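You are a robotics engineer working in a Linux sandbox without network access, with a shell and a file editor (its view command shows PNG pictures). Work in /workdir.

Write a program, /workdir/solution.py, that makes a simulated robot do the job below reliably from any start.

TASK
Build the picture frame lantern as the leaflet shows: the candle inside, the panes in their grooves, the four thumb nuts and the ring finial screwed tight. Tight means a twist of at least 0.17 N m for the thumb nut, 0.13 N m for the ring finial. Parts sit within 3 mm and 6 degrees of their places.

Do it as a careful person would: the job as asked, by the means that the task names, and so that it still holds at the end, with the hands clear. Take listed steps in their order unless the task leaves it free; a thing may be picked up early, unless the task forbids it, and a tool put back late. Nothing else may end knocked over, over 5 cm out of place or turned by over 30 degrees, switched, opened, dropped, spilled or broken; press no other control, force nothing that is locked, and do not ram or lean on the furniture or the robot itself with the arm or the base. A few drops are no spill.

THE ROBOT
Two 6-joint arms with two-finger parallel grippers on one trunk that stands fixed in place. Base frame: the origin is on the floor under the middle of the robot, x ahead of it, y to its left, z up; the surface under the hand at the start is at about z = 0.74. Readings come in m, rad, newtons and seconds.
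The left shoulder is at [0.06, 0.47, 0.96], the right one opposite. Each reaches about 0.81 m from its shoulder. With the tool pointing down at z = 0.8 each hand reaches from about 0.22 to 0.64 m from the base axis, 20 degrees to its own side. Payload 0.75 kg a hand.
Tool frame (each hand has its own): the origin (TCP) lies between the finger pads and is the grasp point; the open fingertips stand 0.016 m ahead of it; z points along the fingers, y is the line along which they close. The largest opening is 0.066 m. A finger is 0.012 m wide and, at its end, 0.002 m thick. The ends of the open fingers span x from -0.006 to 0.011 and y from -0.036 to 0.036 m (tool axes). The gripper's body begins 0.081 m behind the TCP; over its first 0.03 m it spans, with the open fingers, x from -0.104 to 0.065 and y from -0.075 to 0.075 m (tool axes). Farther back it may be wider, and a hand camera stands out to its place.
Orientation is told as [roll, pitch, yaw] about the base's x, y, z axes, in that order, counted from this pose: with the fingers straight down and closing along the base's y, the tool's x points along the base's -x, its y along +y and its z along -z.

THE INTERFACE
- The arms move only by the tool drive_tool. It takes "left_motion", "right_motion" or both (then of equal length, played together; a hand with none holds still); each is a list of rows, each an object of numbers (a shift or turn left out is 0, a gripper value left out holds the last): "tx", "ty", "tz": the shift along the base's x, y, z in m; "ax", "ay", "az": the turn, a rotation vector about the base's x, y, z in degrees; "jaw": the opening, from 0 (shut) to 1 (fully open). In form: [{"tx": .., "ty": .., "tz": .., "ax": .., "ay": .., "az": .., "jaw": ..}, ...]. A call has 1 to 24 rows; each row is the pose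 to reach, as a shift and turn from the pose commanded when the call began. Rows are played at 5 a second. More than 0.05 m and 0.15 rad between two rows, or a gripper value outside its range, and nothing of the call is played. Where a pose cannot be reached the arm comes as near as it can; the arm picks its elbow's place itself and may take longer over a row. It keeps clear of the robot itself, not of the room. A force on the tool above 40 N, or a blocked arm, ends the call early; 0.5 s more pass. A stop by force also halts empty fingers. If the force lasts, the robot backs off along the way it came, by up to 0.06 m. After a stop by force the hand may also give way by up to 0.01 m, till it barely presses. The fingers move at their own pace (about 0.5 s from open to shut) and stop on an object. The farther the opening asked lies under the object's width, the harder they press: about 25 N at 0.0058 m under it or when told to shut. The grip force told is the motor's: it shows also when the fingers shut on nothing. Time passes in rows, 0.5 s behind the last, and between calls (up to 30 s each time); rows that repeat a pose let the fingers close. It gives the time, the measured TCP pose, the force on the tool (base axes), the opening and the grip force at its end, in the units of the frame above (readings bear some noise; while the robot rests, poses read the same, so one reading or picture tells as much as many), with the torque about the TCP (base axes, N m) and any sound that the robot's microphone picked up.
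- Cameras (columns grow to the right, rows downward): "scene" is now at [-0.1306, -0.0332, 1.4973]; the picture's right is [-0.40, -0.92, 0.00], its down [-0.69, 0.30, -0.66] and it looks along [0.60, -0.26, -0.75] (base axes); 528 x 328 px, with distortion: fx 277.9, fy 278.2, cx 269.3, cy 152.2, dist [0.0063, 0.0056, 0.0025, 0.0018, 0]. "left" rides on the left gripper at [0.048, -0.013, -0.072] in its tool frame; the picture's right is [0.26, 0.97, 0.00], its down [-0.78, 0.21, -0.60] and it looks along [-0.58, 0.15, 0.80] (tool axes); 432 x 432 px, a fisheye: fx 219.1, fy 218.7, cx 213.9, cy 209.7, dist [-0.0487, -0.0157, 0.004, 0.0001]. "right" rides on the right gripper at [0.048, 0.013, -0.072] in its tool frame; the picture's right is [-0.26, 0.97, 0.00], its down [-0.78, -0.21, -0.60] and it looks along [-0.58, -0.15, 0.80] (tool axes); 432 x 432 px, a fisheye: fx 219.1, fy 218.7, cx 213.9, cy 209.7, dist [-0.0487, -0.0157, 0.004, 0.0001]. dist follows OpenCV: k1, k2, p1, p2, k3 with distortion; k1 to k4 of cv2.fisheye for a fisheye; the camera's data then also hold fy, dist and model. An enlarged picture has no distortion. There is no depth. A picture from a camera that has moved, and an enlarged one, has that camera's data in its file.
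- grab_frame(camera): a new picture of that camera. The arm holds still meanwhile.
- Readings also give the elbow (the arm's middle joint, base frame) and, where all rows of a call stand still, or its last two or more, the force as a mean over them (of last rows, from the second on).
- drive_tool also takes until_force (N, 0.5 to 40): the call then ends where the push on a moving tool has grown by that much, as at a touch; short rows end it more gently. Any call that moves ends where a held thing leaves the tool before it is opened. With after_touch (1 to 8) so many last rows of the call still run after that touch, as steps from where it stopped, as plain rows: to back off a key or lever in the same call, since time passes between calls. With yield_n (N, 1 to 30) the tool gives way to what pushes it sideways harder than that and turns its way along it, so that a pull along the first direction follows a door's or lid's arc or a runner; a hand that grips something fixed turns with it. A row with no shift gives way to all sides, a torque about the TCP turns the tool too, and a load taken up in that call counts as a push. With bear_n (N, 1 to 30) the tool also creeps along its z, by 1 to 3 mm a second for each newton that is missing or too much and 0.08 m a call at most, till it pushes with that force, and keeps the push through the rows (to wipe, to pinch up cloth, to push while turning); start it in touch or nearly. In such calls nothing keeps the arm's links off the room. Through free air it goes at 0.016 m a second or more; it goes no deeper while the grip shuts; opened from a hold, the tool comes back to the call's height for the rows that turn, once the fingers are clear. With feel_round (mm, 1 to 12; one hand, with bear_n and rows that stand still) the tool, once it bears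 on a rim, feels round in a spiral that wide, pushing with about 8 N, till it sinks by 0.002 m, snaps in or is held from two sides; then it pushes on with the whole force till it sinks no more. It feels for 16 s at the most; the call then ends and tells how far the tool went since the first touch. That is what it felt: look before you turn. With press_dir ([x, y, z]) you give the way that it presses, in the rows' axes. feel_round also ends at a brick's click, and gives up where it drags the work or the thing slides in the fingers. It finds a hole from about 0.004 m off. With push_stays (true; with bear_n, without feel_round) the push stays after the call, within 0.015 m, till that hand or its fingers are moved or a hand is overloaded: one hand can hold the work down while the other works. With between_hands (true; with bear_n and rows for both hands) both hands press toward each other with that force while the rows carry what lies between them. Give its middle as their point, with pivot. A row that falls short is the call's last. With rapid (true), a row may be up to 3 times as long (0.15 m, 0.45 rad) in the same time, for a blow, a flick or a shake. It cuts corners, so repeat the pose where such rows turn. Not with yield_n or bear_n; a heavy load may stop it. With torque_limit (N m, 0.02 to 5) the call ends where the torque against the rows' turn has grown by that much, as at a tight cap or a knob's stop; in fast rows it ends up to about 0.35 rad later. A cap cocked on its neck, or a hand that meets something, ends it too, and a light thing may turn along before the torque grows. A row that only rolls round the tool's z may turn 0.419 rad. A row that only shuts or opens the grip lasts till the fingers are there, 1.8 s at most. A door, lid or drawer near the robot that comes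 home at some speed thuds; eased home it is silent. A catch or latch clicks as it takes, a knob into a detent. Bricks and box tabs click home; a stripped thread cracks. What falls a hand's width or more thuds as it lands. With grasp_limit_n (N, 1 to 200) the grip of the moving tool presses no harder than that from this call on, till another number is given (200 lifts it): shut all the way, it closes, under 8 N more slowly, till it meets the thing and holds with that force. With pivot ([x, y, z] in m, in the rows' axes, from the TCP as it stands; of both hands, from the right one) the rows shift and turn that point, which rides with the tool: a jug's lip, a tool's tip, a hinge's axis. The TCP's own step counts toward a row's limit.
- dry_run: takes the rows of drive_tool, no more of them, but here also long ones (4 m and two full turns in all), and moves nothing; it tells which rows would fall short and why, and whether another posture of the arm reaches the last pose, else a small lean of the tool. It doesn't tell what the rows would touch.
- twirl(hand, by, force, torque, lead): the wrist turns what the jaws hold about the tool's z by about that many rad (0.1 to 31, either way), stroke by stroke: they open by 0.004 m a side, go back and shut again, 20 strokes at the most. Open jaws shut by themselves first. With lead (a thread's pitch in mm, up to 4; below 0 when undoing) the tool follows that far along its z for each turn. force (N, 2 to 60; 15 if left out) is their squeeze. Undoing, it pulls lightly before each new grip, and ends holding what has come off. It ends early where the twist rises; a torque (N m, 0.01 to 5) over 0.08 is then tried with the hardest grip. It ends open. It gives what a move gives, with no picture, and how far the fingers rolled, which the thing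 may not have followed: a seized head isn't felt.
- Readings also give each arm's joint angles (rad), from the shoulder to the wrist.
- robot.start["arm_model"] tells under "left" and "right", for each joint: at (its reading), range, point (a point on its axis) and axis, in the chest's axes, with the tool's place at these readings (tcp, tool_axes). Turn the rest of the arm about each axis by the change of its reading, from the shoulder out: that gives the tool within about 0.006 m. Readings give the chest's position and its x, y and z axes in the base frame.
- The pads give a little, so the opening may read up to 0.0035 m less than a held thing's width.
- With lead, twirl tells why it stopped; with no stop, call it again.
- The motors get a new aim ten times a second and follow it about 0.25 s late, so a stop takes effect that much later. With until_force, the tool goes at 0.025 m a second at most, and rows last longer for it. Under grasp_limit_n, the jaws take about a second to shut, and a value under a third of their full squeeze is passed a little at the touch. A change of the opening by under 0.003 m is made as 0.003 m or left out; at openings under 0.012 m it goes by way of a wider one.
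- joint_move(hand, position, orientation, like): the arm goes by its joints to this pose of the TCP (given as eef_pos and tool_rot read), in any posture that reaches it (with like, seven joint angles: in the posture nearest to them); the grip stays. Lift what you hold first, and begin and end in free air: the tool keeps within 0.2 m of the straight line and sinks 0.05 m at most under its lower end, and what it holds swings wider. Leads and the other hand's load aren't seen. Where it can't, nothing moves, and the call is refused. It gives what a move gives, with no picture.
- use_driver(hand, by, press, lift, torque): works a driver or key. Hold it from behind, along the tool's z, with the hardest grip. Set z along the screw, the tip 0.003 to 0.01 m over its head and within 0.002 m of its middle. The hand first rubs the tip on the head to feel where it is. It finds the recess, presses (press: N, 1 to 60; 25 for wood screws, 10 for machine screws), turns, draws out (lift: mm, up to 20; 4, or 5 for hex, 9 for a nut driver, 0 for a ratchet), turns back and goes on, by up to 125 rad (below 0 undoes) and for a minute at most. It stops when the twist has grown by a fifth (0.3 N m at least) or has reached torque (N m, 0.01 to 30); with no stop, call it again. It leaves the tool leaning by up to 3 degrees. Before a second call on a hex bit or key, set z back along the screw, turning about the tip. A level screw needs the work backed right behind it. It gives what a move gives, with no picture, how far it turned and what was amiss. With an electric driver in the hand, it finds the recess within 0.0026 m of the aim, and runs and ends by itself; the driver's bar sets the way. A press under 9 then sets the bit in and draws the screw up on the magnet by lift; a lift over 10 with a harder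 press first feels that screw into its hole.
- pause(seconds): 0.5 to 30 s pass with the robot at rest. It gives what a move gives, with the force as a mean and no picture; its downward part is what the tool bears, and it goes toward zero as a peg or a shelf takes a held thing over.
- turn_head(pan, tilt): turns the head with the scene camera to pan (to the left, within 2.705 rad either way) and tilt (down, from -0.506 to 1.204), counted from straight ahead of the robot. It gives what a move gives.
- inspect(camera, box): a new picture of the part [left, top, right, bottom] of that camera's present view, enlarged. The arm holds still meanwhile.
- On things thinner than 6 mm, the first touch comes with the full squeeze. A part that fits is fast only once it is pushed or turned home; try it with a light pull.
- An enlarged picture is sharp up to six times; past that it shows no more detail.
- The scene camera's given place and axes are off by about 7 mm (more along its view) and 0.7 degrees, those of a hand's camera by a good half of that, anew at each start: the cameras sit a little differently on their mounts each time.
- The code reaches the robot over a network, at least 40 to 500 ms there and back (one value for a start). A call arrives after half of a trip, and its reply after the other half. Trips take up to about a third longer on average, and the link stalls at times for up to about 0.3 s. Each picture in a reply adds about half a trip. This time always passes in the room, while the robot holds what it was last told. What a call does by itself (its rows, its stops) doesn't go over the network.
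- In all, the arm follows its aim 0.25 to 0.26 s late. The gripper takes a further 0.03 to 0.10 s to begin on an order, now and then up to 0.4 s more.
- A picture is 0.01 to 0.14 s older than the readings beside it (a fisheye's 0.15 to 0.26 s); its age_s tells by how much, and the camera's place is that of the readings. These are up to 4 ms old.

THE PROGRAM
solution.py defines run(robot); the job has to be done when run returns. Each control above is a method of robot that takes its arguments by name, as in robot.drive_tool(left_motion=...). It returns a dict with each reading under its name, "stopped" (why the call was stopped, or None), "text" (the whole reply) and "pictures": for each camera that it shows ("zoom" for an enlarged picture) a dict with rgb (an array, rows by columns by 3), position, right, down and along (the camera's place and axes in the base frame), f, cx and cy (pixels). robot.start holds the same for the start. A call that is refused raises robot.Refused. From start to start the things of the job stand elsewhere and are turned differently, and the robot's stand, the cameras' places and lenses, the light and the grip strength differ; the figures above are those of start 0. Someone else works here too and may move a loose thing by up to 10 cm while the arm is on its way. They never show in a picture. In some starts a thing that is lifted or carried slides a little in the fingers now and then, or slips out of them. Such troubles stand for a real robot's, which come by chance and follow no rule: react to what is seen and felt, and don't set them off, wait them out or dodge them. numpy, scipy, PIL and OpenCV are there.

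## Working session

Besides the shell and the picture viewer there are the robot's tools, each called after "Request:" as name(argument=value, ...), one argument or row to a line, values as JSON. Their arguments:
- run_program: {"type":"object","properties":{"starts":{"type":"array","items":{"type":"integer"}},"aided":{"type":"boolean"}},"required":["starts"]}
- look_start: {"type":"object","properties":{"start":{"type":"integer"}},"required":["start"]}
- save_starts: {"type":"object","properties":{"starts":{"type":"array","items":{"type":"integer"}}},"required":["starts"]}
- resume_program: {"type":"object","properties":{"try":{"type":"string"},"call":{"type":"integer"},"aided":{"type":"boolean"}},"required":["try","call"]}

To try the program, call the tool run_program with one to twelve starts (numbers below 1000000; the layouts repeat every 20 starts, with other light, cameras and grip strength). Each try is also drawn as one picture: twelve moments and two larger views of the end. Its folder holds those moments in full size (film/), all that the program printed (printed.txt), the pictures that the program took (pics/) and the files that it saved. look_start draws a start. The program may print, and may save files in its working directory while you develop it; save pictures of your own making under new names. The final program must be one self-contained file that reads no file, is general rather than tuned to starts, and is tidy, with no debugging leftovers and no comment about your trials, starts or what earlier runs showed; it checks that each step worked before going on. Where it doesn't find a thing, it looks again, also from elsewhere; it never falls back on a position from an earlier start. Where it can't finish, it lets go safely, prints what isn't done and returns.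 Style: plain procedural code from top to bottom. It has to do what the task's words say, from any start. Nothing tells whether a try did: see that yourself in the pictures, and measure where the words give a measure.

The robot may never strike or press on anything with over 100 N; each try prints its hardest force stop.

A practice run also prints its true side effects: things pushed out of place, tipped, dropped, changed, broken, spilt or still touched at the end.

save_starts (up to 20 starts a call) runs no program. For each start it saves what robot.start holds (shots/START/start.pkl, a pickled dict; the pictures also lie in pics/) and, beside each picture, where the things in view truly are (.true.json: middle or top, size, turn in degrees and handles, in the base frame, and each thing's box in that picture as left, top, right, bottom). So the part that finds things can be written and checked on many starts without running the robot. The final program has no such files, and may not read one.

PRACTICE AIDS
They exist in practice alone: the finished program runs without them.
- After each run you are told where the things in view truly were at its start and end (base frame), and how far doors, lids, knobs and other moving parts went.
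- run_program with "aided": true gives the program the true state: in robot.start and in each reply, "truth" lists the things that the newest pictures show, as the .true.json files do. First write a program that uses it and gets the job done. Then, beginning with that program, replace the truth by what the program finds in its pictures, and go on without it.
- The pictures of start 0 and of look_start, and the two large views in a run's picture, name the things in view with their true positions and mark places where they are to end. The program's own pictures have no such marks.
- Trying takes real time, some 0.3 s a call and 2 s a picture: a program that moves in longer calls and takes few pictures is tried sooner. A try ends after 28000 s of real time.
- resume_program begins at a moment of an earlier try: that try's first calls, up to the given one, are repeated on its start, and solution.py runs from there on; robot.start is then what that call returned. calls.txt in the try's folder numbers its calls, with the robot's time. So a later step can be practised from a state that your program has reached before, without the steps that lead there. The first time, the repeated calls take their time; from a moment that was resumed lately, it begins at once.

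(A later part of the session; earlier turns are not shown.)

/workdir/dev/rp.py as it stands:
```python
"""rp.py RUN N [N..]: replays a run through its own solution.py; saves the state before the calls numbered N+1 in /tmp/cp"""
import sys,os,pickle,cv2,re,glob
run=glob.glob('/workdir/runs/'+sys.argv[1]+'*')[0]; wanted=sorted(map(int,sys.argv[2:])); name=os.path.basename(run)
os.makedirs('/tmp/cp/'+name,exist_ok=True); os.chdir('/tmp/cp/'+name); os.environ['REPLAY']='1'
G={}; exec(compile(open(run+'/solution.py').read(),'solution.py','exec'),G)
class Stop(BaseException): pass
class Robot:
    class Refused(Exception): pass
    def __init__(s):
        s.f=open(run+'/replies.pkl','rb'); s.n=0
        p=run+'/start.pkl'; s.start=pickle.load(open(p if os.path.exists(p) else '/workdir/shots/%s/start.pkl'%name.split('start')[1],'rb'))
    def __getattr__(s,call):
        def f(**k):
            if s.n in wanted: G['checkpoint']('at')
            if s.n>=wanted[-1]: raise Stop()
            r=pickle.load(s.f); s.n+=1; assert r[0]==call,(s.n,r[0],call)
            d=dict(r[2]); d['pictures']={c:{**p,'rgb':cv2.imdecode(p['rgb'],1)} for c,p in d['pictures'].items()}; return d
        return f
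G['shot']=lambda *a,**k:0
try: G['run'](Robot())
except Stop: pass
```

```bash
cd /workdir; cat src/40_looks.py
```

```text
# ---------------------------------------------------------------- the scene camera

TABLE = 0.74


def box_around(view, points, least=0):
    """The part of a picture that holds the points, at least so many pixels wide."""
    pixels, size = project(view, points), np.array(view.rgb.shape[1::-1])
    half = np.maximum((np.ptp(pixels, axis=0) / size).max() * size, least * size / size[0]) / 2
    half = np.minimum(half, size / 2 - 2)
    middle = np.clip((pixels.min(0) + pixels.max(0)) / 2, half + 1, size - half - 1)
    return [int(value) for value in np.r_[middle - half, middle + half]]


def enlarge(camera, box):
    return make_view(command("inspect", camera=camera, box=box)["pictures"]["zoom"])


def mat_corners(view, height, spacing):
    """The corners of the largest blue patch on the table, or None."""
    x, y = np.meshgrid(np.arange(0.1, 0.9, spacing), np.arange(-0.9, 0.9, spacing))
    points = np.stack([x, y, np.full(x.shape, height)], -1)
    pixels = project(view, points)
    blue = is_blue(pick_pixels(cv2.GaussianBlur(view.rgb, (0, 0), 1.0), pixels)) & in_picture(view, pixels)
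    patches = ndimage.label(ndimage.binary_opening(ndimage.binary_closing(blue, iterations=2), iterations=2))[0]
    sizes = np.bincount(patches.ravel())[1:]
    if sizes.max(initial=0) * spacing ** 2 < 0.03:
        return None
    corners = cv2.boxPoints(cv2.minAreaRect(points[patches == sizes.argmax() + 1][:, :2].astype(np.float32)))
    return np.c_[corners, np.full(4, height)]


def panorama():
    """One sharp scene picture of the mat and what stands on it, put together from enlarged ones."""
    size, zoom = np.array(S.scene.rgb.shape[1::-1]), 1100 / S.scene.focal[0]
    rim = S.mat + 0.02 * unit(S.mat - S.mat.mean(0))
    spots = np.linspace(np.linspace(rim[0], rim[1], 30), np.linspace(rim[3], rim[2], 30), 30).reshape(-1, 3)
    pixels = np.clip(project(S.scene, np.r_[spots, spots + 0.15 * Z]), 4, size - 5)
    low, high, middle = pixels.min(0), pixels.max(0), pixels.mean(0)
    view = amended(S.scene, focal=S.scene.focal * zoom, centre=(S.scene.centre - low) * zoom)
    view.rgb = np.zeros((*((high - low) * zoom).astype(int)[::-1], 3), np.float32)
    half = size / zoom / 2
    cells = ((pixels - low) / (high - low + 1e-6) * np.ceil((high - low) / half / 2)).astype(int) @ [1, 100]
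    groups = [pixels[cells == cell] for cell in np.unique(cells)]
    for group in sorted(groups, key=lambda group: norm(group.mean(0) - middle)):
        at = np.clip(middle, group.max(0) - half, group.min(0) + half)
        tile = enlarge("scene", [int(value) for value in np.r_[at - half - 3, at + half + 4]])
        scale = view.focal / tile.focal
        warp = np.c_[np.diag(scale), view.centre - scale * tile.centre]
        rgb, cover = (cv2.warpAffine(image, warp, view.rgb.shape[1::-1], flags=cv2.INTER_CUBIC)
                      for image in (tile.rgb, np.pad(np.ones(np.array(tile.rgb.shape[:2]) - 4), 2)))
        both, fresh = (cover > 0.5) & (view.rgb[..., 2] > 0), (cover > 0.5) & (view.rgb[..., 2] == 0)
        gain = np.median(view.rgb[both] / rgb[both].clip(1), 0) if both.any() else 1
        view.rgb[fresh] = (gain * rgb[fresh]).clip(1)
    return view


def find_mat():
    """Turns the head to the mat and sets up the world frame on its grid; gives a picture of it."""
    for pan in (0.0, -0.6, 0.6):
        command("turn_head", pan=pan, tilt=0.95)
        S.scene = make_view(command("grab_frame", camera="scene")["pictures"]["scene"])
        S.mat = mat_corners(S.scene, TABLE, 4 * MM)
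        if S.mat is None:
            continue
        way = S.mat.mean(0) + 0.05 * Z - S.scene.pose[:3, 3]
        command("turn_head", pan=float(np.arctan2(way[1], way[0])), tilt=float(np.arctan2(-way[2], norm(way[:2]))))
        S.scene = make_view(command("grab_frame", camera="scene")["pictures"]["scene"])
        view = panorama()
        if level_on_grid(view):
            return view
    raise Trouble("the mat is not in sight")


def level_on_grid(view):
    sight, planes = grid_points(view, 1.0)
    lines = np.cross(planes @ view.pose[:3, :3].T, Z)
    S.grid = shift(z=TABLE) @ spin(np.angle(np.exp(4j * np.arctan2(lines[:, 1], lines[:, 0])).sum()) / 4)
    seen = fit_grid(sight, planes, view.focal[0], view.told, True)
    if seen is None:
        return False
    centre = S.mat.mean(0)
    told = view.told @ inverse(seen.pose)
    level = shift(*apply(told, centre)) @ spin(heading(told)) @ shift(*-centre)
    S.grid, S.scene.pose = level @ S.grid, level @ seen.pose
    view.pose = S.scene.pose
    S.mat = mat_corners(view, S.grid[2, 3], 2 * MM)
    return S.mat is not None


# ---------------------------------------------------------------- finding parts

def silhouette(view, form, pose):
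    mask = np.zeros(view.rgb.shape[:2], np.uint8)
    for hull in form.hulls:
        cv2.fillConvexPoly(mask, cv2.convexHull(project(view, apply(pose, hull)).round().astype(np.int32)), 1)
    return mask > 0


def colour_masks(view):
    """Where dark, brass and pale parts may be."""
    rgb = view.plain
    blue = is_blue(rgb)
    mat = np.median(rgb[blue], 0)
    dark = rgb.max(-1) < 0.5 * mat[2]
    brass = rgb[..., 2] / mat[2] < 0.6 * rgb[..., 1] / mat[1]
    return {"dark": dark & ~brass, "brass": brass, "pale": ~blue & ~ndimage.binary_erosion(dark, iterations=3)}


def edge_maps(view):
    """For eight directions, how surely an edge runs across it close to each pixel."""
    gx, gy = edge_slopes(view)
    angles = np.arange(8) * np.pi / 8
    sizes = [norm(gx * np.float32(np.cos(angle)) + gy * np.float32(np.sin(angle))) for angle in angles]
    contrast = (np.array(sizes) - np.roll(sizes, 4, 0)).clip(0) / (view.plain.mean(-1) + 40)
    return ndimage.gaussian_filter(contrast ** 2 / (contrast ** 2 + 0.04 ** 2), (0, 0.7, 0.7))


def nearest_pixels(view, points):
    pixels = project(view, points).round().astype(int)
    return pixels[..., 1].clip(0, view.rgb.shape[0] - 1), pixels[..., 0].clip(0, view.rgb.shape[1] - 1)


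def edge_spots(view, points, tangents):
    """Where edge samples lie in the edge maps."""
    along = project(view, points + MM * tangents) - project(view, points)
    direction = np.round(np.arctan2(along[..., 0], -along[..., 1]) * 8 / np.pi).astype(int) % 8
    return direction, *nearest_pixels(view, points)


def edge_score(view, maps, form, pose, shifts):
    """How well a shape's edges meet the picture's, for each of some small shifts."""
    seen, points, _ = visible_edges(view, form, pose, [])
    if len(points) < 12:
        return np.zeros(len(shifts))
    seen, points = seen[::len(points) // 100 + 1], points[::len(points) // 100 + 1]
    direction = edge_spots(view, points, form.edges[seen, 3:6] @ pose[:3, :3].T)[0]
    return maps[(direction, *nearest_pixels(view, points + shifts[:, None]))].mean(1)


def candidates(view, maps, coloured, part_kind, rest, spots):
    """Likely poses of a part that lies as in rest, as pairs of score and pose."""
    form, found = part_kind.racked, []
    period = part_kind.period if tilt(rest) < 0.1 else 2 * np.pi
    inner = np.random.default_rng(0).permutation(form.inner)[:32]
    allowed, fill = ndimage.binary_dilation(coloured, iterations=2), ndimage.gaussian_filter(coloured * 1.0, 0.8)
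    for yaw in np.arange(0, period + 1e-6, 3.5 * MM / form.radius):
        pose, places, misses = spin(yaw) @ rest, spots, np.zeros(len(spots), int)
        for number, point in enumerate(apply(pose, inner[:14])):
            misses = misses + ~allowed[nearest_pixels(view, places + point)]
            places, misses = places[misses <= number // 5], misses[misses <= number // 5]
        cells = np.floor(places[:, 0] / 0.1) * 100 + np.floor(places[:, 1] / 0.1)
        for cell in np.unique(cells):
            group = places[cells == cell]
            scores = edge_score(view, maps, form, shift(*group.mean(0)) @ pose, group - group.mean(0))
            scores *= fill[nearest_pixels(view, group[:, None] + apply(pose, inner))].mean(1)
            scores *= silhouette(view, form, shift(*group.mean(0)) @ pose).sum() ** 0.5
            for apart in (4 * MM, 15 * MM, 0):
                best = group[scores.argmax()]
                found.append((scores.max(), shift(*best) @ pose))
                scores = scores * (norm(group - best) > apart)
    return found


def search(view, part_kind, rests, parts):
    """Looks for parts of a kind all over the mat, apart from some known parts; gives the best fit or None."""
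    if not hasattr(view, "maps"):
        view.maps, view.masks = edge_maps(view), colour_masks(view)
    taken = np.zeros(view.rgb.shape[:2], bool)
    for part in parts:
        taken |= silhouette(view, part.kind.form, part.pose)
    coloured = view.masks[part_kind.colour] | taken
    maps = view.maps * ~ndimage.binary_dilation(taken, iterations=1)
    low, high = S.mat.min(0), S.mat.max(0)
    x, y = np.meshgrid(np.arange(low[0], high[0], 2 * MM), np.arange(low[1], high[1], 2 * MM))
    spots = np.c_[x.ravel(), y.ravel(), np.full(x.size, S.grid[2, 3])]
    found = [pair for rest in rests for pair in candidates(view, maps, coloured, part_kind, rest, spots)]
    guesses = []
    for _, pose in sorted(found, key=lambda pair: -pair[0]):
        if len(guesses) < 7 and all(norm(gap(pose, other)[:3]) > 4 * MM for other in guesses):
            guesses.append(pose)
    others = [(part.kind.form, part.pose, 1.5 * MM) for part in parts]
    fits = [fit_shape([(view, others)], part_kind.racked, pose, spread(2.5, 0.3, 0.6, 3)) for pose in guesses]
    for fit in fits:
        own = silhouette(view, part_kind.racked, fit.pose)
        fit.share *= np.sqrt((coloured & own & ~taken).sum() / max((own & ~taken).sum(), 0.7 * own.sum(), 1))
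        fit.area = own.sum()
    return max((fit for fit in fits if fit.share > 0.3), key=lambda fit: fit.share * fit.area ** 0.5, default=None)


def new_part(part_kind, pose, **state):
    part = SimpleNamespace(kind=part_kind, pose=pose, built=part_kind is BASE, lost=False, heights=[pose[2, 3]])
    S.parts.append(amended(part, **state))


def known(*apart):
    """The parts whose places are known, apart from some."""
    return [part for part in S.parts if not part.lost and all(part is not other for other in apart)]


def find_rack(view, part):
    """Looks for the rack that a part comes on."""
    rack, others = part.kind.rack, [(other.kind.form, other.pose, 0.5 * MM) for other in known()]
    floor = shift(z=S.grid[2, 3] - part.pose[2, 3]) @ upright(part.pose)
    if rack is PEG:
        return new_part(PEG, floor)
    yaws = np.arange(0, rack.period - 1e-6, 15 * DEG if rack is CROSS else part.kind.period)
    fit = max((fit_shape([(view, others)], rack.form, floor @ spin(yaw), spread(3, 0.2, 0.2, 4)) for yaw in yaws),
              key=lambda fit: fit.share)
    note("rack", rack.name, fit.share, gap(fit.pose, floor) * 1000)
    if fit.share > 0.3:
        new_part(rack, upright(fit.pose))


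def survey(view):
    """Finds the parts of the kit and their racks. A part that is not found counts as lost."""
    S.parts = []
    for part_kind in KINDS:
        heights = np.unique([0, part_kind.raised])
        for _ in range(part_kind.count):
            fit = search(view, part_kind, [shift(z=part_kind.raised)], known())
            if fit is None:
                new_part(part_kind, shift(*S.mat.mean(0)), lost=True)
            else:
                note("found", part_kind.name, fit.share, fit.pose[:3, 3] * 1000, heading(fit.pose) / DEG)
                square = wrap(heading(fit.pose), part_kind.period or 2 * np.pi) - heading(fit.pose)
                new_part(part_kind, fit.pose @ spin(square), heights=S.grid[2, 3] + heights)
    for part in known():
        if part.kind.rack is not None:
            find_rack(view, part)


# ---------------------------------------------------------------- the hand cameras

GRID_BOX = [110, 25, 320, 235]


def hand_shapes(tool, opening, margin):
    fingers = [moved(pose, (pose[..., :3, 1].T * opening / 2).T) for pose in (tool, tool @ spin(np.pi))]
    return [(FINGER, pose, margin) for pose in fingers] + [(PALM, tool, margin)]


def in_the_way(parts, own=None):
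    """What may hide some parts from the scene camera, or from the camera of the arm own."""
    others = [(other.kind.form, other.pose, 0.5 * MM) for other in known(*parts)]
    for arm in S.arms:
        shapes = hand_shapes(tool_pose(arm), arm.opening, 1.0 * MM if arm is own else 3 * MM)
        others += shapes[:2] if arm is own else shapes
    return others


def hand_view(arm, box):
    view = enlarge(arm.name, box)
    view.pose = tool_pose(arm) @ camera_mount(arm)
    return view


def close_up(arm, points):
    """An enlarged picture of the points, from the arm's camera or, with no arm, from the scene camera."""
    if arm is None:
        view = enlarge("scene", box_around(S.scene, points, 88))
        view.pose = S.scene.pose
        return view
    arm.lens.pose = tool_pose(arm) @ camera_mount(arm)
    ahead = unit(points - arm.lens.pose[:3, 3]) @ arm.lens.pose[:3, 2] > 0.62
    return hand_view(arm, box_around(arm.lens, points[ahead], 72) if ahead.any() else GRID_BOX)


def read_grid(view, rough=False):
    points = grid_points(view)
    return fit_grid(*points, view.focal[0], view.pose, rough) or fit_grid(*points, view.focal[0], view.pose, True)


def look(arm):
    """Corrects the joint readings by a picture of the grid; gives the picture."""
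    view = hand_view(arm, GRID_BOX)
    seen = read_grid(view)
    if seen is not None:
        camera, slope, _ = camera_slopes(arm, arm.joints)
        weighted = slope.T @ seen.certainty
        total = weighted @ slope + np.eye(6) / (3 * ENCODER_NOISE) ** 2
        correction = np.linalg.solve(total, weighted @ gap(seen.pose, camera))
        note("look", correction * 1000, len(seen.miss), seen.miss.std() * 1000)
        if abs(correction).max() < 0.02:
            arm.correction = correction
            view.pose = tool_pose(arm) @ camera_mount(arm)
            view.seen = seen
    return view


def learn_from(arm, seen):
    arm.sightings.append((arm.joints.copy(), seen))
    calibrate(arm)
    arm.correction = np.zeros(6)
    for axis in (0, 1):
        lines, misses = seen.line[seen.axis == axis], seen.miss[seen.axis == axis]
        S.misprint[axis] += 0.4 * np.bincount(lines, misses, 200) / (np.bincount(lines, minlength=200) + 60)


def grid_cell(view):
    """The grid repeats: this gives the shift of the camera, by whole cells, at which the parts fit its picture."""
    cells = np.array([[x, y, 0] for x in range(-2, 3) for y in range(-2, 3)]) @ S.grid[:3, :3].T * GRID
    near = np.array([[x, y, 0] for x in (-1, 0, 1) for y in (-1, 0, 1)]) * 0.7 * MM
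    maps, votes = edge_maps(view), np.zeros(len(cells))
    for part in known():
        scores = edge_score(view, maps, part.kind.form, part.pose, (near - cells[:, None]).reshape(-1, 3))
        votes += scores.reshape(len(cells), -1).max(1) ** 2
    second, first = np.sort(votes)[-2:]
    note("cell", cells[votes.argmax()], first, second)
    return cells[votes.argmax()] if first > 1.3 * second else None


def park(arm):
    """Takes the hand to its own side, out of the scene camera's view of the mat."""
    move(arm, [reach(arm, shift(0.32, arm.pivots[0][1], 1.05) @ FINGERS_DOWN)])


def calibrate_arm(arm):
    """Looks at the mat from many poses."""
    middle, side = S.mat.mean(0), np.sign(arm.pivots[0][1])
    across = np.clip(side * np.array([0.08, 0.2, 0.32]), S.mat[:, 1].min() + 0.1, S.mat[:, 1].max() - 0.1)
    stops = [(1, 0, 0, 0), (0, 60, -20, -20), (2, 130, 25, -10), (1, 90, 0, 25), (0, 20, -10, -30), (2, -40, -25, 15),
             (1, -120, 25, -15), (0, -80, -25, -5), (2, -10, 5, -30), (1, 30, 20, 10), (0, -30, -15, -15)]
    for place, yaw, roll, pitch in stops:
        lean = frame(turn(np.array([-side * roll, pitch, 0]) * DEG) @ turn(yaw * DEG * Z))
        joints = reach(arm, shift(middle[0], across[place], middle[2]) @ lean @ shift(z=0.25) @ FINGERS_DOWN)
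        if joints is None:
            continue
        move(arm, [joints])
        view = hand_view(arm, GRID_BOX)
        seen = read_grid(view, True)
        if seen is None:
            continue
        view.pose = seen.pose
        cell = grid_cell(view)
        if cell is not None:
            seen.pose = shift(*cell) @ seen.pose
            note("cal", gap(seen.pose, camera_slopes(arm, arm.joints)[0]) * 1000, len(seen.miss))
            learn_from(arm, seen)
    note("calibration", arm.name, arm.calibration * 1000)
    if len(arm.sightings) < 5:
        raise Trouble(f"the {arm.name} camera does not make out the mat")
```

```bash
cd /workdir; cat src/70_job.py
```

```text
# ---------------------------------------------------------------- the lantern

def place(part_kind, x, y, z, entry, within, yaw=0, on=BASE, twist=0):
    """A part's place on the base or the roof. It starts to enter at the height entry, and has to be lined up within."""
    return SimpleNamespace(kind=part_kind, on=on, pose=shift(x * MM, y * MM, z * MM) @ spin(yaw * DEG),
                           entry=(entry - z) * MM, within=within * MM, twist=twist)


LEAFLET = [
    place(CUP, 0, 0, 12, 18, 0.5),
    place(RING, 0, 0, 18, 38, 0.9),
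    place(CANDLE, 0, 0, 16, 38, 0.8),
    *[place(POST, x, y, 12, 145, 0.8) for x, y in RODS[[2, 1, 3, 0]]],
    *[place(PANE, x, y, 18, 128, 0.4, 90 if x else 0) for x, y in ((50, 0), (0, 50), (0, -50), (-50, 0))],
    place(CROWN, 0, 0, 128, 145, 0.6),
    *[place(NUT, x, y, 136, 145, 0.5, twist=0.17) for x, y in RODS[[2, 1, 3, 0]]],
    place(ROOF, 0, 0, 129, 136, 0.5),
    place(HOOD, 0, 0, 49, 70, 0.7, on=ROOF),
    place(FINIAL, 0, 0, 61, 70, 0.5, on=ROOF, twist=0.13),
]


def the(part_kind):
    return next(part for part in S.parts if part.kind is part_kind)


def built():
    return [part for part in S.parts if part.built]


def carry_along(parts, pose):
    """Notes that the first of the parts is at pose, and the others have gone with it."""
    change = pose @ inverse(parts[0].pose)
    for part in parts:
        part.pose = change @ part.pose


def measure_seat(arm, support):
    """Measures anew where the lantern stands, or the roof on it, or a holder."""
    moved = built() if support.kind is BASE else [support] + [part for part in built() if part.kind is HOOD]
    parts = [part for part in moved if part.kind in (support.kind, POST, CROWN)]
    views, form, before = sights(arm, parts), joined(parts), support.pose
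    doubt = spread(1.5, 0.5, 0.3, 1.5) if support.kind is ROOF else spread(1.5, 0.05, 0.02, 1.5)
    fit = fit_shape(views, form, before, doubt)
    if fit.share < 0.5:
        fit = max(fit, fit_shape(views, form, before, doubt * [4, 4, 1, 1, 1, 3]), key=lambda fit: fit.share)
    note("seat", fit.shares, gap(fit.pose, before) * 1000)
    shot("seat", views, form, fit.pose)
    if fit.share < 0.35:
        raise Trouble(f"the {support.kind.name} is not where it was")
    carry_along(moved, fit.pose)


def shortfall(arm):
    """The shift of the lantern that brings its farthest rod into easy reach."""
    wrists = apply(the(BASE).pose, np.insert(RODS * MM, 2, 0.375, 1)) - apply(stand(arm), arm.pivots[1])
    wrist = wrists[norm(wrists).argmax()]
    return -unit(wrist * [1, 1, 0]) * max(norm(wrist[:2]) - np.sqrt(0.581 ** 2 - wrist[2] ** 2), 0)


def rod_hold(goal):
    """The arm and the grip on a leading rod's top with which the lantern can be drawn to goal."""
    base, ways = the(BASE), []
    for arm, at, yaw, lean in product(S.arms, RODS * MM, np.arange(0, 360, 45) * DEG, np.array([0, 20, 35]) * DEG):
        grip = shift(*at, 143 * MM) @ spin(yaw) @ spin(lean, Y) @ shift(z=BITE) @ FINGERS_DOWN
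        leading = unit(base.pose[:3, :2] @ at) @ unit(goal[:3, 3] - base.pose[:3, 3])
        ways.append((strain(arm, np.array([base.pose, goal]) @ grip, 0.02).max() - 15 * leading, arm, grip))
    cost, arm, grip = min(ways, key=lambda way: way[0])
    if cost == np.inf:
        raise Trouble("the base is out of reach")
    return arm, grip


def draw_lantern_near():
    """Draws the lantern over the mat, if the building arm could not reach all its nuts."""
    base, needed = the(BASE), shortfall(S.builder)
    if norm(needed) < 8 * MM or the(CROWN).built:
        return
    chart(known(*built()))
    angles = np.array([0, 25, -25, 45, -45]) * DEG
    goals = np.array([moved(base.pose, turn(angle * Z) @ needed / np.cos(angle)) for angle in angles])
    goals = goals[~collides([(BASE.form, moved(goals, 6 * MM * Z), 5 * MM)])]
    if not len(goals):
        return
    goal = goals[0]
    arm, grip = rod_hold(goal)
    travel(arm, shift(z=0.02) @ base.pose @ grip, 0.03)
    look(arm)
    measure_seat(arm, base)
    settle(arm, base.pose @ grip, BITE * Z, 1.2 * MM, 1.2 * MM, 0.02)
    set_jaw(arm, 0, grasp_limit_n=HARDEST_GRIP)
    grip = inverse(base.pose) @ tool_pose(arm)
    note("slide", arm.name, needed * 1000, grip[:3, 3] * 1000, arm.opening * 1000)
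    follow(arm, straight(arm, shift(z=7 * MM) @ base.pose @ grip), pace=0.3)
    follow(arm, straight(arm, shift(z=7 * MM) @ goal @ grip), pace=0.25)
    note("slid", gap(tool_pose(arm), goal @ grip) * 1000, arm.force, arm.opening * 1000)
    follow(arm, straight(arm, shift(z=(goal @ grip)[2, 3] - tool_pose(arm)[2, 3]) @ tool_pose(arm)), pace=0.3)
    unload(arm)
    arrived = upright(tool_pose(arm) @ inverse(grip))
    carry_along(built(), shift(z=base.pose[2, 3] - arrived[2, 3]) @ arrived)
    set_jaw(arm, 0.03)
    rise(arm)
    measure_seat(arm, base)
    if arm is not S.builder:
        park(arm)


# ---------------------------------------------------------------- putting a part in

def enter(arm, step, target, rehearse):
    """Lines the held part up and dips it into the mouth of its place; tells whether it went in."""
    if rehearse:
        form = arm.held.kind.form
        foot = apply(inverse(target @ arm.grip), [*apply(target, form.middle)[:2], lowest(form, target)])
        settle(arm, shift(z=step.entry + HOVER) @ target @ arm.grip, foot, 2 * step.within, 2 * MM)
    goal = step.entry - 4.5 * MM if step.twist else step.entry - 6 * MM if step.entry > 0.01 else -2 * MM
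    swoop(arm, shift(z=goal) @ target @ arm.grip, step.entry + HOVER + DROP - goal)
    note("dip", gap(tool_pose(arm) @ inverse(arm.grip), shift(z=step.entry) @ target) * 1000, arm.force)
    return height_over(arm, target) < step.entry - (1.5 * MM if step.twist else 3 * MM)


def insert(arm, step, target):
    """Brings the held part into its place, or onto the start of its thread; gives that place as last measured."""
    part, chance, offset = arm.held, np.random.default_rng(0), inverse(step.support.pose) @ target
    carry(arm, column(arm, target @ arm.grip, step.entry + 0.025)[-1])
    for attempt in range(6):
        measure_grip(arm)
        measure_seat(arm, step.support)
        target = step.support.pose @ offset
        aside = shift(*chance.normal(size=2) * min(attempt, 2) * 0.35 * MM)
        if enter(arm, step, aside @ target, True) or enter(arm, step, inverse(aside) @ target, False):
            if step.twist:
                return target
            if lower(arm, target):
                measure_grip(arm)
                note("PLACED", part.kind.name, gap(part.pose, target) * 1000)
                if height_over(arm, target) < 3 * MM:
                    return target
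        clear = column(arm, tool_pose(arm), step.entry + 8 * MM - height_over(arm, target))
        move(arm, joint_path(arm, clear[1:], arm.joints), pace=0.6)
    raise Trouble(f"the {part.kind.name} does not go in")


# ---------------------------------------------------------------- screwing

ROLL = np.eye(6)[5]
WOUND, UNWOUND = 2.9, -2.6  # how far the wrist is rolled either way
SNUG = 0.11  # a twist above this shows that a screwed part has come down on its seat


def roll(arm, angle, rate=0.4, **options):
    """Rolls the wrist by angle, at rate a row; tells whether it got all the way."""
    count = int(np.ceil(abs(angle) / rate))
    done = drive(arm, [arm.aim + ROLL * angle * (number + 1) / count for number in range(count)], **options)
    note("roll", round(angle, 2), done, arm.joints[5], arm.torque, arm.force, arm.opening * 1000, arm.squeeze, apply(tool_pose(arm), BITE * Z) * 1000)
    return done


def loosen_hand(arm, target):
    """Opens the hand round the screwed part, rolls the wrist back and measures the part; gives its height."""
    part, period, arm.held = arm.held, arm.held.kind.period, None
    drive(arm, [np.r_[arm.anchor[:5], arm.joints[5]]] * 3, 2 * part.kind.form.half[0] + 0.014)
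    back = (arm.joints[5] - UNWOUND) // period * period if period else arm.joints[5] - UNWOUND
    if back > 0.1:
        roll(arm, -back)
        arm.drags.append(-arm.torque[2])
    part.pose = upright(part.pose)
    views = sights(arm, [part], False)
    fit = refit(part, views, spread(1.5, 1.5, 0.3, 12))
    fit = fit if fit.share > 0.45 else refit(part, views, spread(4, 2, 0.3, 25))
    if fit.share < 0.3:
        raise Trouble(f"the {part.kind.name} is off its thread")
    part.pose = upright(fit.pose)
    note("HEIGHT", gap(part.pose, target) * 1000)
    return part.pose[2, 3] - target[2, 3]


def take_anew(arm, part, target, squeeze, press=0.0):
    """Grips the screwed part again. The hand leans toward its place, so that the lantern does not wander."""
    yaw = heading(tool_pose(arm) @ FINGERS_DOWN)
    yaw += wrap(heading(part.pose) - yaw, part.kind.period) if part.kind.period else 0
    goal = shift(*apply(part.pose, part.kind.holds[0].pose[:3, 3])) @ spin(yaw) @ shift(z=BITE + MM) @ FINGERS_DOWN
    miss = gap(goal, tool_pose(arm))
    if norm(miss[:2]) > 1.2 * MM or abs(miss[2]) > 2 * MM or norm(miss[3:5]) > 0.05:
        settle(arm, goal, BITE * Z, 1.0 * MM, 2 * MM)
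    homeward = np.clip(gap(target, part.pose)[:2] / 2, -MM, MM)
    arm.anchor = aim_for(arm, joint_path(arm, [shift(*homeward, -MM - press) @ goal], arm.joints)[0])
    drive(arm, [arm.anchor] * 3, 0, grasp_limit_n=squeeze)
    arm.held, arm.grip, arm.width = part, inverse(part.pose) @ tool_pose(arm), part.kind.holds[0].width
    arm.release = arm.width + SPARE
    note("anew", homeward * 1000, gap(tool_pose(arm), goal)[:3] * 1000, inverse(arm.grip)[:3, 3] * 1000, arm.opening * 1000, apply(tool_pose(arm), BITE * Z) * 1000)


def twist_reached(step):
    """The twist that was surely reached: a single reading has to be a good deal higher than two."""
    second, first = sorted(step.twists)[-2:]
    return max(second, 0.77 * first)


def tighten(arm, step):
    """Turns on, noting each twist. Once the part is snug it turns only a little, as slipping fingers lose it."""
    drag, narrowest, nudges = np.median(arm.drags), arm.opening - 0.6 * MM, 0
    stride = 0.22 if step.kind is FINIAL else 0.5
    while (arm.joints[5] < WOUND - 0.2 and twist_reached(step) < 1.35 * step.twist
           and nudges < 4 and arm.opening > narrowest):
        snug = twist_reached(step) > SNUG
        nudges += snug
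        roll(arm, 0.08 if snug or step.twists[-1] > 0.09 else min(stride, WOUND - arm.joints[5]), stride / 4)
        step.twists.append(arm.torque[2] - drag)
    note("TWIST", drag, np.sort(step.twists)[-5:], nudges, np.array(step.twists[-5:]))
    if nudges == 4 and max(step.twists[-4:]) < 0.08:
        step.twists = [0, 0]


def screw(arm, step, target):
    """Runs the held part down its thread with a light grip, then tightens it as far as the hardest grip can."""
    part, heights, pulls = arm.held, [step.entry] * 3, 0
    arm.anchor = aim_for(arm, joint_path(arm, [shift(z=-3 * MM) @ tool_pose(arm)], arm.joints)[0])
    drive(arm, [arm.anchor] * 3, 0, grasp_limit_n=FIRM_GRIP)
    if leaning(tool_pose(arm)) < 3 * DEG and height_over(arm, target) > 3 * MM:
        roll(arm, WOUND - arm.joints[5], torque_limit=0.2)
    for _ in range(30):
        heights.append(loosen_hand(arm, target))
        if heights[-1] > 2 * MM:
            step.twists = [0, 0]
        if twist_reached(step) > step.twist * (1.15 if pulls < 2 else 1) or pulls == 5:
            return
        stalled = heights[-1] > heights[-3] - 0.3 * MM
        if heights[-1] > 2.5 * MM and heights[-1] > heights[-4] - 0.4 * MM:
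            raise Trouble(f"the {part.kind.name} does not run down its thread")
        snug = twist_reached(step) > SNUG
        if snug or min(heights[-2:]) < 1.5 * MM or stalled and heights[-1] < 2.5 * MM:
            take_anew(arm, part, part.pose if snug else target, HARDEST_GRIP)
            tighten(arm, step)
            pulls = pulls + snug if twist_reached(step) > SNUG else 0
        else:
            take_anew(arm, part, target, FIRM_GRIP, 2 * MM * stalled)
            roll(arm, WOUND - arm.joints[5], torque_limit=0.2)
    raise Trouble(f"the {part.kind.name} does not get tight")
```

```bash
cd /workdir; cat dev/hl.py; cat dev/lib.py; cat dev/devtools.py; find runs -name 'hunt_*.pkl' | head -50; cat dev/e1.py
```

```text
from lib import *
def load_case(path):
    restore(path.replace('hunt_','cp_').replace('.pkl','_hunt.pkl')); keep,i=pickle.load(open(path,'rb'))
    views=[(SimpleNamespace(**{**v,'rgb':v['rgb'].astype(np.float32),'slopes':None}),[(FINGER,p,m) for p,m in o]) for v,o in keep]
    part=S.parts[i]; part.lost=True; centre=apply(part.pose,part.kind.form.middle); centre[2]=S.grid[2,3]+0.03
    return views,part,centre,i
import sys,glob,json,pickle,time,re
from PIL import Image
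import os
for f in sorted(glob.glob('/workdir/src/*.py')):
    exec(compile(open(f).read(),f,'exec'))
from plot import panel,sheet
np.set_printoptions(precision=2,suppress=True,linewidth=170)
S.grid=shift(0.003,-0.007,0.746); S.misprint=np.zeros((2,200))
def load(path):
    c=json.load(open(path+'.json')); c={k:(np.array(v) if isinstance(v,list) else v) for k,v in c.items()}
    c['rgb']=np.array(Image.open(path+'.png').convert('RGB')); return make_view(c)
def overlay(view,items,scale=2,crop=None):
    im=cv2.resize(np.asarray(view.rgb).clip(0,255).astype(np.uint8),None,fx=scale,fy=scale,interpolation=cv2.INTER_CUBIC); allp=[]
    for it in items:
        form,pose,others=it[:3]; col=it[3] if len(it)>3 else (255,0,0)
        _,p,a=visible_edges(view,form,pose,others)
        if not len(p): continue
        uv=(project(view,p)+0.5)*scale-0.5; allp.append(uv)
        for u in uv: cv2.circle(im,(int(u[0]*16),int(u[1]*16)),14,col,-1,cv2.LINE_AA,4)
    if crop and allp:
        a=np.concatenate(allp); c=(a.min(0)+a.max(0))/2; r=(a.max(0)-a.min(0)).max()/2+15
        M=np.array([[crop/2/r,0,crop/2-c[0]*crop/2/r],[0,crop/2/r,crop/2-c[1]*crop/2/r]])
        im=cv2.warpAffine(np.asarray(view.rgb).clip(0,255).astype(np.uint8),M@np.array([[scale,0,(scale-1)/2],[0,scale,(scale-1)/2],[0,0,1]]),(crop,crop),flags=cv2.INTER_CUBIC)
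        for it,uv in zip([i for i in items],allp):
            for u in uv@M[:,:2].T+M[:,2]: cv2.circle(im,(int(u[0]*16),int(u[1]*16)),14,it[3] if len(it)>3 else (255,0,0),-1,cv2.LINE_AA,4)
    return im

def note(*a): print(*[round(float(x), 2) if isinstance(x, (float, np.floating)) else x for x in a])
def replies(run):
    f=open(f'/workdir/runs/{run}/replies.pkl','rb'); out=[]
    while True:
        try: out.append(pickle.load(f))
        except EOFError: return out
def picture(r):
    p=dict(list(r[2]['pictures'].values())[0]); p['rgb']=cv2.imdecode(p['rgb'],1); return p
class _U(pickle.Unpickler):
    def persistent_load(self, n): return [k for k in KINDS+[HOLDER,CROSS,BARS,PEG] if k.name == n][0]
def restore(path):
    d, n = _U(open(path, 'rb')).load(); vars(S).update(d); return n

def shot(*a,**k): pass
def _sag(*a): pass
def checkpoint(*a): pass
def resume(run,n,path=None):
    """state before call n+1 of a run (made by rp.py), with the following replies fed to command()"""
    run=os.path.basename(glob.glob('/workdir/runs/'+run+'*')[0])
    path=path or (glob.glob(f'/workdir/runs/{run}/cp_{n:04d}_*')+glob.glob(f'/tmp/cp/{run}/cp_{n:04d}_*'))[0]
    restore(path)
    for st,p in zip(LEAFLET,S._steps): st.part=p
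    it=iter(replies(run)[n:])
    class R:
        def __getattr__(s,call):
            def f(**k):
                r=next(it); assert r[0]==call,(r[0],call); d=dict(r[2]); d['pictures']={c:{**p,'rgb':cv2.imdecode(p['rgb'],1)} for c,p in d['pictures'].items()}; return d
            return f
    S.robot=R()
def keep_views(*a): pass
S.hunts=0


import pickle, time, os, re
np.set_printoptions(precision=2, suppress=True, linewidth=250)
_T0 = time.time(); _N = [0, 0.0, 0]
def note(*a):
    with open('log.txt', 'a') as f:
        print(f'[{_N[0]} {_N[1]:.0f}s]', *[round(float(x), 2) if isinstance(x, (float, np.floating)) else x for x in a], file=f)
_command = command
def command(name, **k):
    r = _command(name, **k); _N[0] += 1; _keep(name, k, r); _N[1] = r.get('time_s', _N[1])
    if name == 'twirl' or r.get('stopped') or 'sound' in r.get('text', '').lower() or 'out of reach' in r.get('text', ''): note('REPLY', name, [l for l in r['text'].split('\n') if not re.match('(left_|right_|chest|head|time_s)', l)])
    return r
def shot(tag, views, form, pose, size=400):
    ims = []
    for view, others in views:
        _, p, _ = visible_edges(view, form, pose, others)
        allp = project(view, apply(pose, form.corners)); lo = np.maximum(allp.min(0) - 12, 0); hi = np.minimum(allp.max(0) + 12, view.rgb.shape[1::-1])
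        if (hi - lo).min() < 10: lo, hi = np.zeros(2), np.array(view.rgb.shape[1::-1])
        k = size / (hi - lo).max(); M = np.c_[np.eye(2) * k, size / 2 - k * (lo + hi) / 2]
        im = cv2.warpAffine(view.rgb.clip(0, 255).astype(np.uint8), M, (size, size), flags=cv2.INTER_CUBIC)
        for u in project(view, p) * k + M[:, 2] if len(p) else []: cv2.circle(im, (int(u[0] * 16), int(u[1] * 16)), 16, (255, 0, 0), -1, cv2.LINE_AA, 4)
        ims.append(im)
    os.makedirs('shots', exist_ok=True); _N[2] += 1
    cv2.imwrite(f'shots/{_N[0]:04d}_{tag}.jpg'.replace(' ', '_'), np.concatenate(ims, 1)[..., ::-1])
class _P(pickle.Pickler):
    def persistent_id(self, o):
        for k in KINDS+[HOLDER,CROSS,BARS,PEG]:
            if o is k: return k.name
class _U(pickle.Unpickler):
    def persistent_load(self, n): return [k for k in KINDS+[HOLDER,CROSS,BARS,PEG] if k.name == n][0]
def checkpoint(tag):
    _P(open(f'cp_{_N[0]:04d}_{tag}.pkl'.replace(' ', '_'), 'wb')).dump(({**{k: v for k, v in vars(S).items() if k not in ('robot','overview')}, '_steps':[st.part for st in LEAFLET]}, _N[0]))
def restore(path):
    d, n = _U(open(path, 'rb')).load(); vars(S).update(d); _N[0] = n
    for st,p in zip(LEAFLET,d['_steps']): st.part=p
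_set_up = set_up
def set_up(robot):
    if not os.environ.get('REPLAY'): pickle.dump({k: v for k, v in robot.start.items() if k != 'truth'}, open('start.pkl', 'wb'))
    _set_up(robot)
def _keep(name, k, r):
    d = {a: b for a, b in r.items() if a not in ('pictures', 'truth', 'arm_model')}
    d['pictures'] = {c: {**p, 'rgb': cv2.imencode('.png', np.asarray(p['rgb'], np.uint8), [cv2.IMWRITE_PNG_COMPRESSION, 1])[1]} for c, p in (r.get('pictures') or {}).items()}
    if not os.environ.get('REPLAY'): pickle.dump((name, k, d), open('replies.pkl', 'ab'))
def _sag(arm, ways): pickle.dump((arm.name, _N[0], ways, arm.aim - arm.joints, arm.joints.copy(), arm.held and arm.held.kind.name), open('sag.pkl', 'ab'))
def keep_views(views, part):
    keep = [({k: (v.clip(0, 255).astype(np.uint8) if k == 'rgb' else v) for k, v in vars(one).items() if k in ('rgb', 'pose', 'told', 'focal', 'centre', 'fisheye')}, [(pose, margin) for _, pose, margin in others]) for one, others in views]
    pickle.dump((keep, [i for i, p in enumerate(S.parts) if p is part][0]), open(f'hunt_{_N[0]:04d}.pkl', 'wb')); checkpoint('hunt')
runs/037_start41/hunt_0100.pkl
runs/037_start41/hunt_0182.pkl
runs/037_start41/hunt_0138.pkl
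runs/037_start41/hunt_0222.pkl
runs/037_start49/hunt_0210.pkl
runs/037_start49/hunt_0136.pkl
runs/037_start49/hunt_0173.pkl
runs/037_start49/hunt_0099.pkl
runs/037_start50/hunt_0211.pkl
runs/037_start50/hunt_0134.pkl
runs/037_start50/hunt_0175.pkl
runs/037_start50/hunt_0099.pkl
runs/039_start58/hunt_1686.pkl
runs/039_start58/hunt_0773.pkl
runs/039_start58/hunt_0916.pkl
runs/039_start58/hunt_1709.pkl
runs/039_start58/hunt_1379.pkl
runs/039_start58/hunt_0960.pkl
runs/039_start58/hunt_1173.pkl
runs/039_start58/hunt_0934.pkl
runs/039_start58/hunt_1630.pkl
runs/039_start58/hunt_1388.pkl
runs/039_start58/hunt_1525.pkl
runs/039_start58/hunt_1117.pkl
runs/039_start58/hunt_1498.pkl
runs/039_start58/hunt_1595.pkl
runs/039_start58/hunt_1309.pkl
runs/039_start58/hunt_1291.pkl
runs/039_start58/hunt_1108.pkl
runs/039_start58/hunt_0764.pkl
runs/039_start58/hunt_1718.pkl
runs/039_start58/hunt_0662.pkl
runs/039_start58/hunt_1300.pkl
runs/039_start58/hunt_1370.pkl
runs/039_start58/hunt_1090.pkl
runs/039_start58/hunt_1507.pkl
runs/039_start58/hunt_1648.pkl
runs/039_start58/hunt_0871.pkl
runs/039_start58/hunt_1413.pkl
runs/039_start58/hunt_1727.pkl
runs/039_start58/hunt_1445.pkl
runs/039_start58/hunt_0978.pkl
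runs/039_start58/hunt_1489.pkl
runs/039_start58/hunt_1318.pkl
runs/039_start58/hunt_0228.pkl
runs/039_start58/hunt_1586.pkl
runs/039_start58/hunt_1657.pkl
runs/039_start58/hunt_0853.pkl
runs/039_start58/hunt_0898.pkl
runs/039_start58/hunt_1554.pkl


def ortho(p):
    l, _, r = np.linalg.svd(p[:3, :3]); return frame(l @ r, p[:3, 3])
def run(robot):
    restore('/workdir/runs/041_start61/cp_0769_screw.pkl'); S.robot = robot
    for p in S.parts: p.pose = ortho(p.pose)
    for step in LEAFLET: step.support, step.twists = the(step.on), [0, 0]
    arm, step = S.builder, LEAFLET[14]
    target = step.support.pose @ step.pose
    part = arm.held
    try:
        screw(arm, step, target)
        rise(arm)
        measure_seat(arm, step.support)
        seat = step.support.pose @ step.pose
        part.pose = seat @ spin(heading(inverse(seat) @ part.pose))
        take_over(arm); part.built = True; rise(arm)
        install(LEAFLET[15])
    except Trouble as e: note('TROUBLE', e)
```

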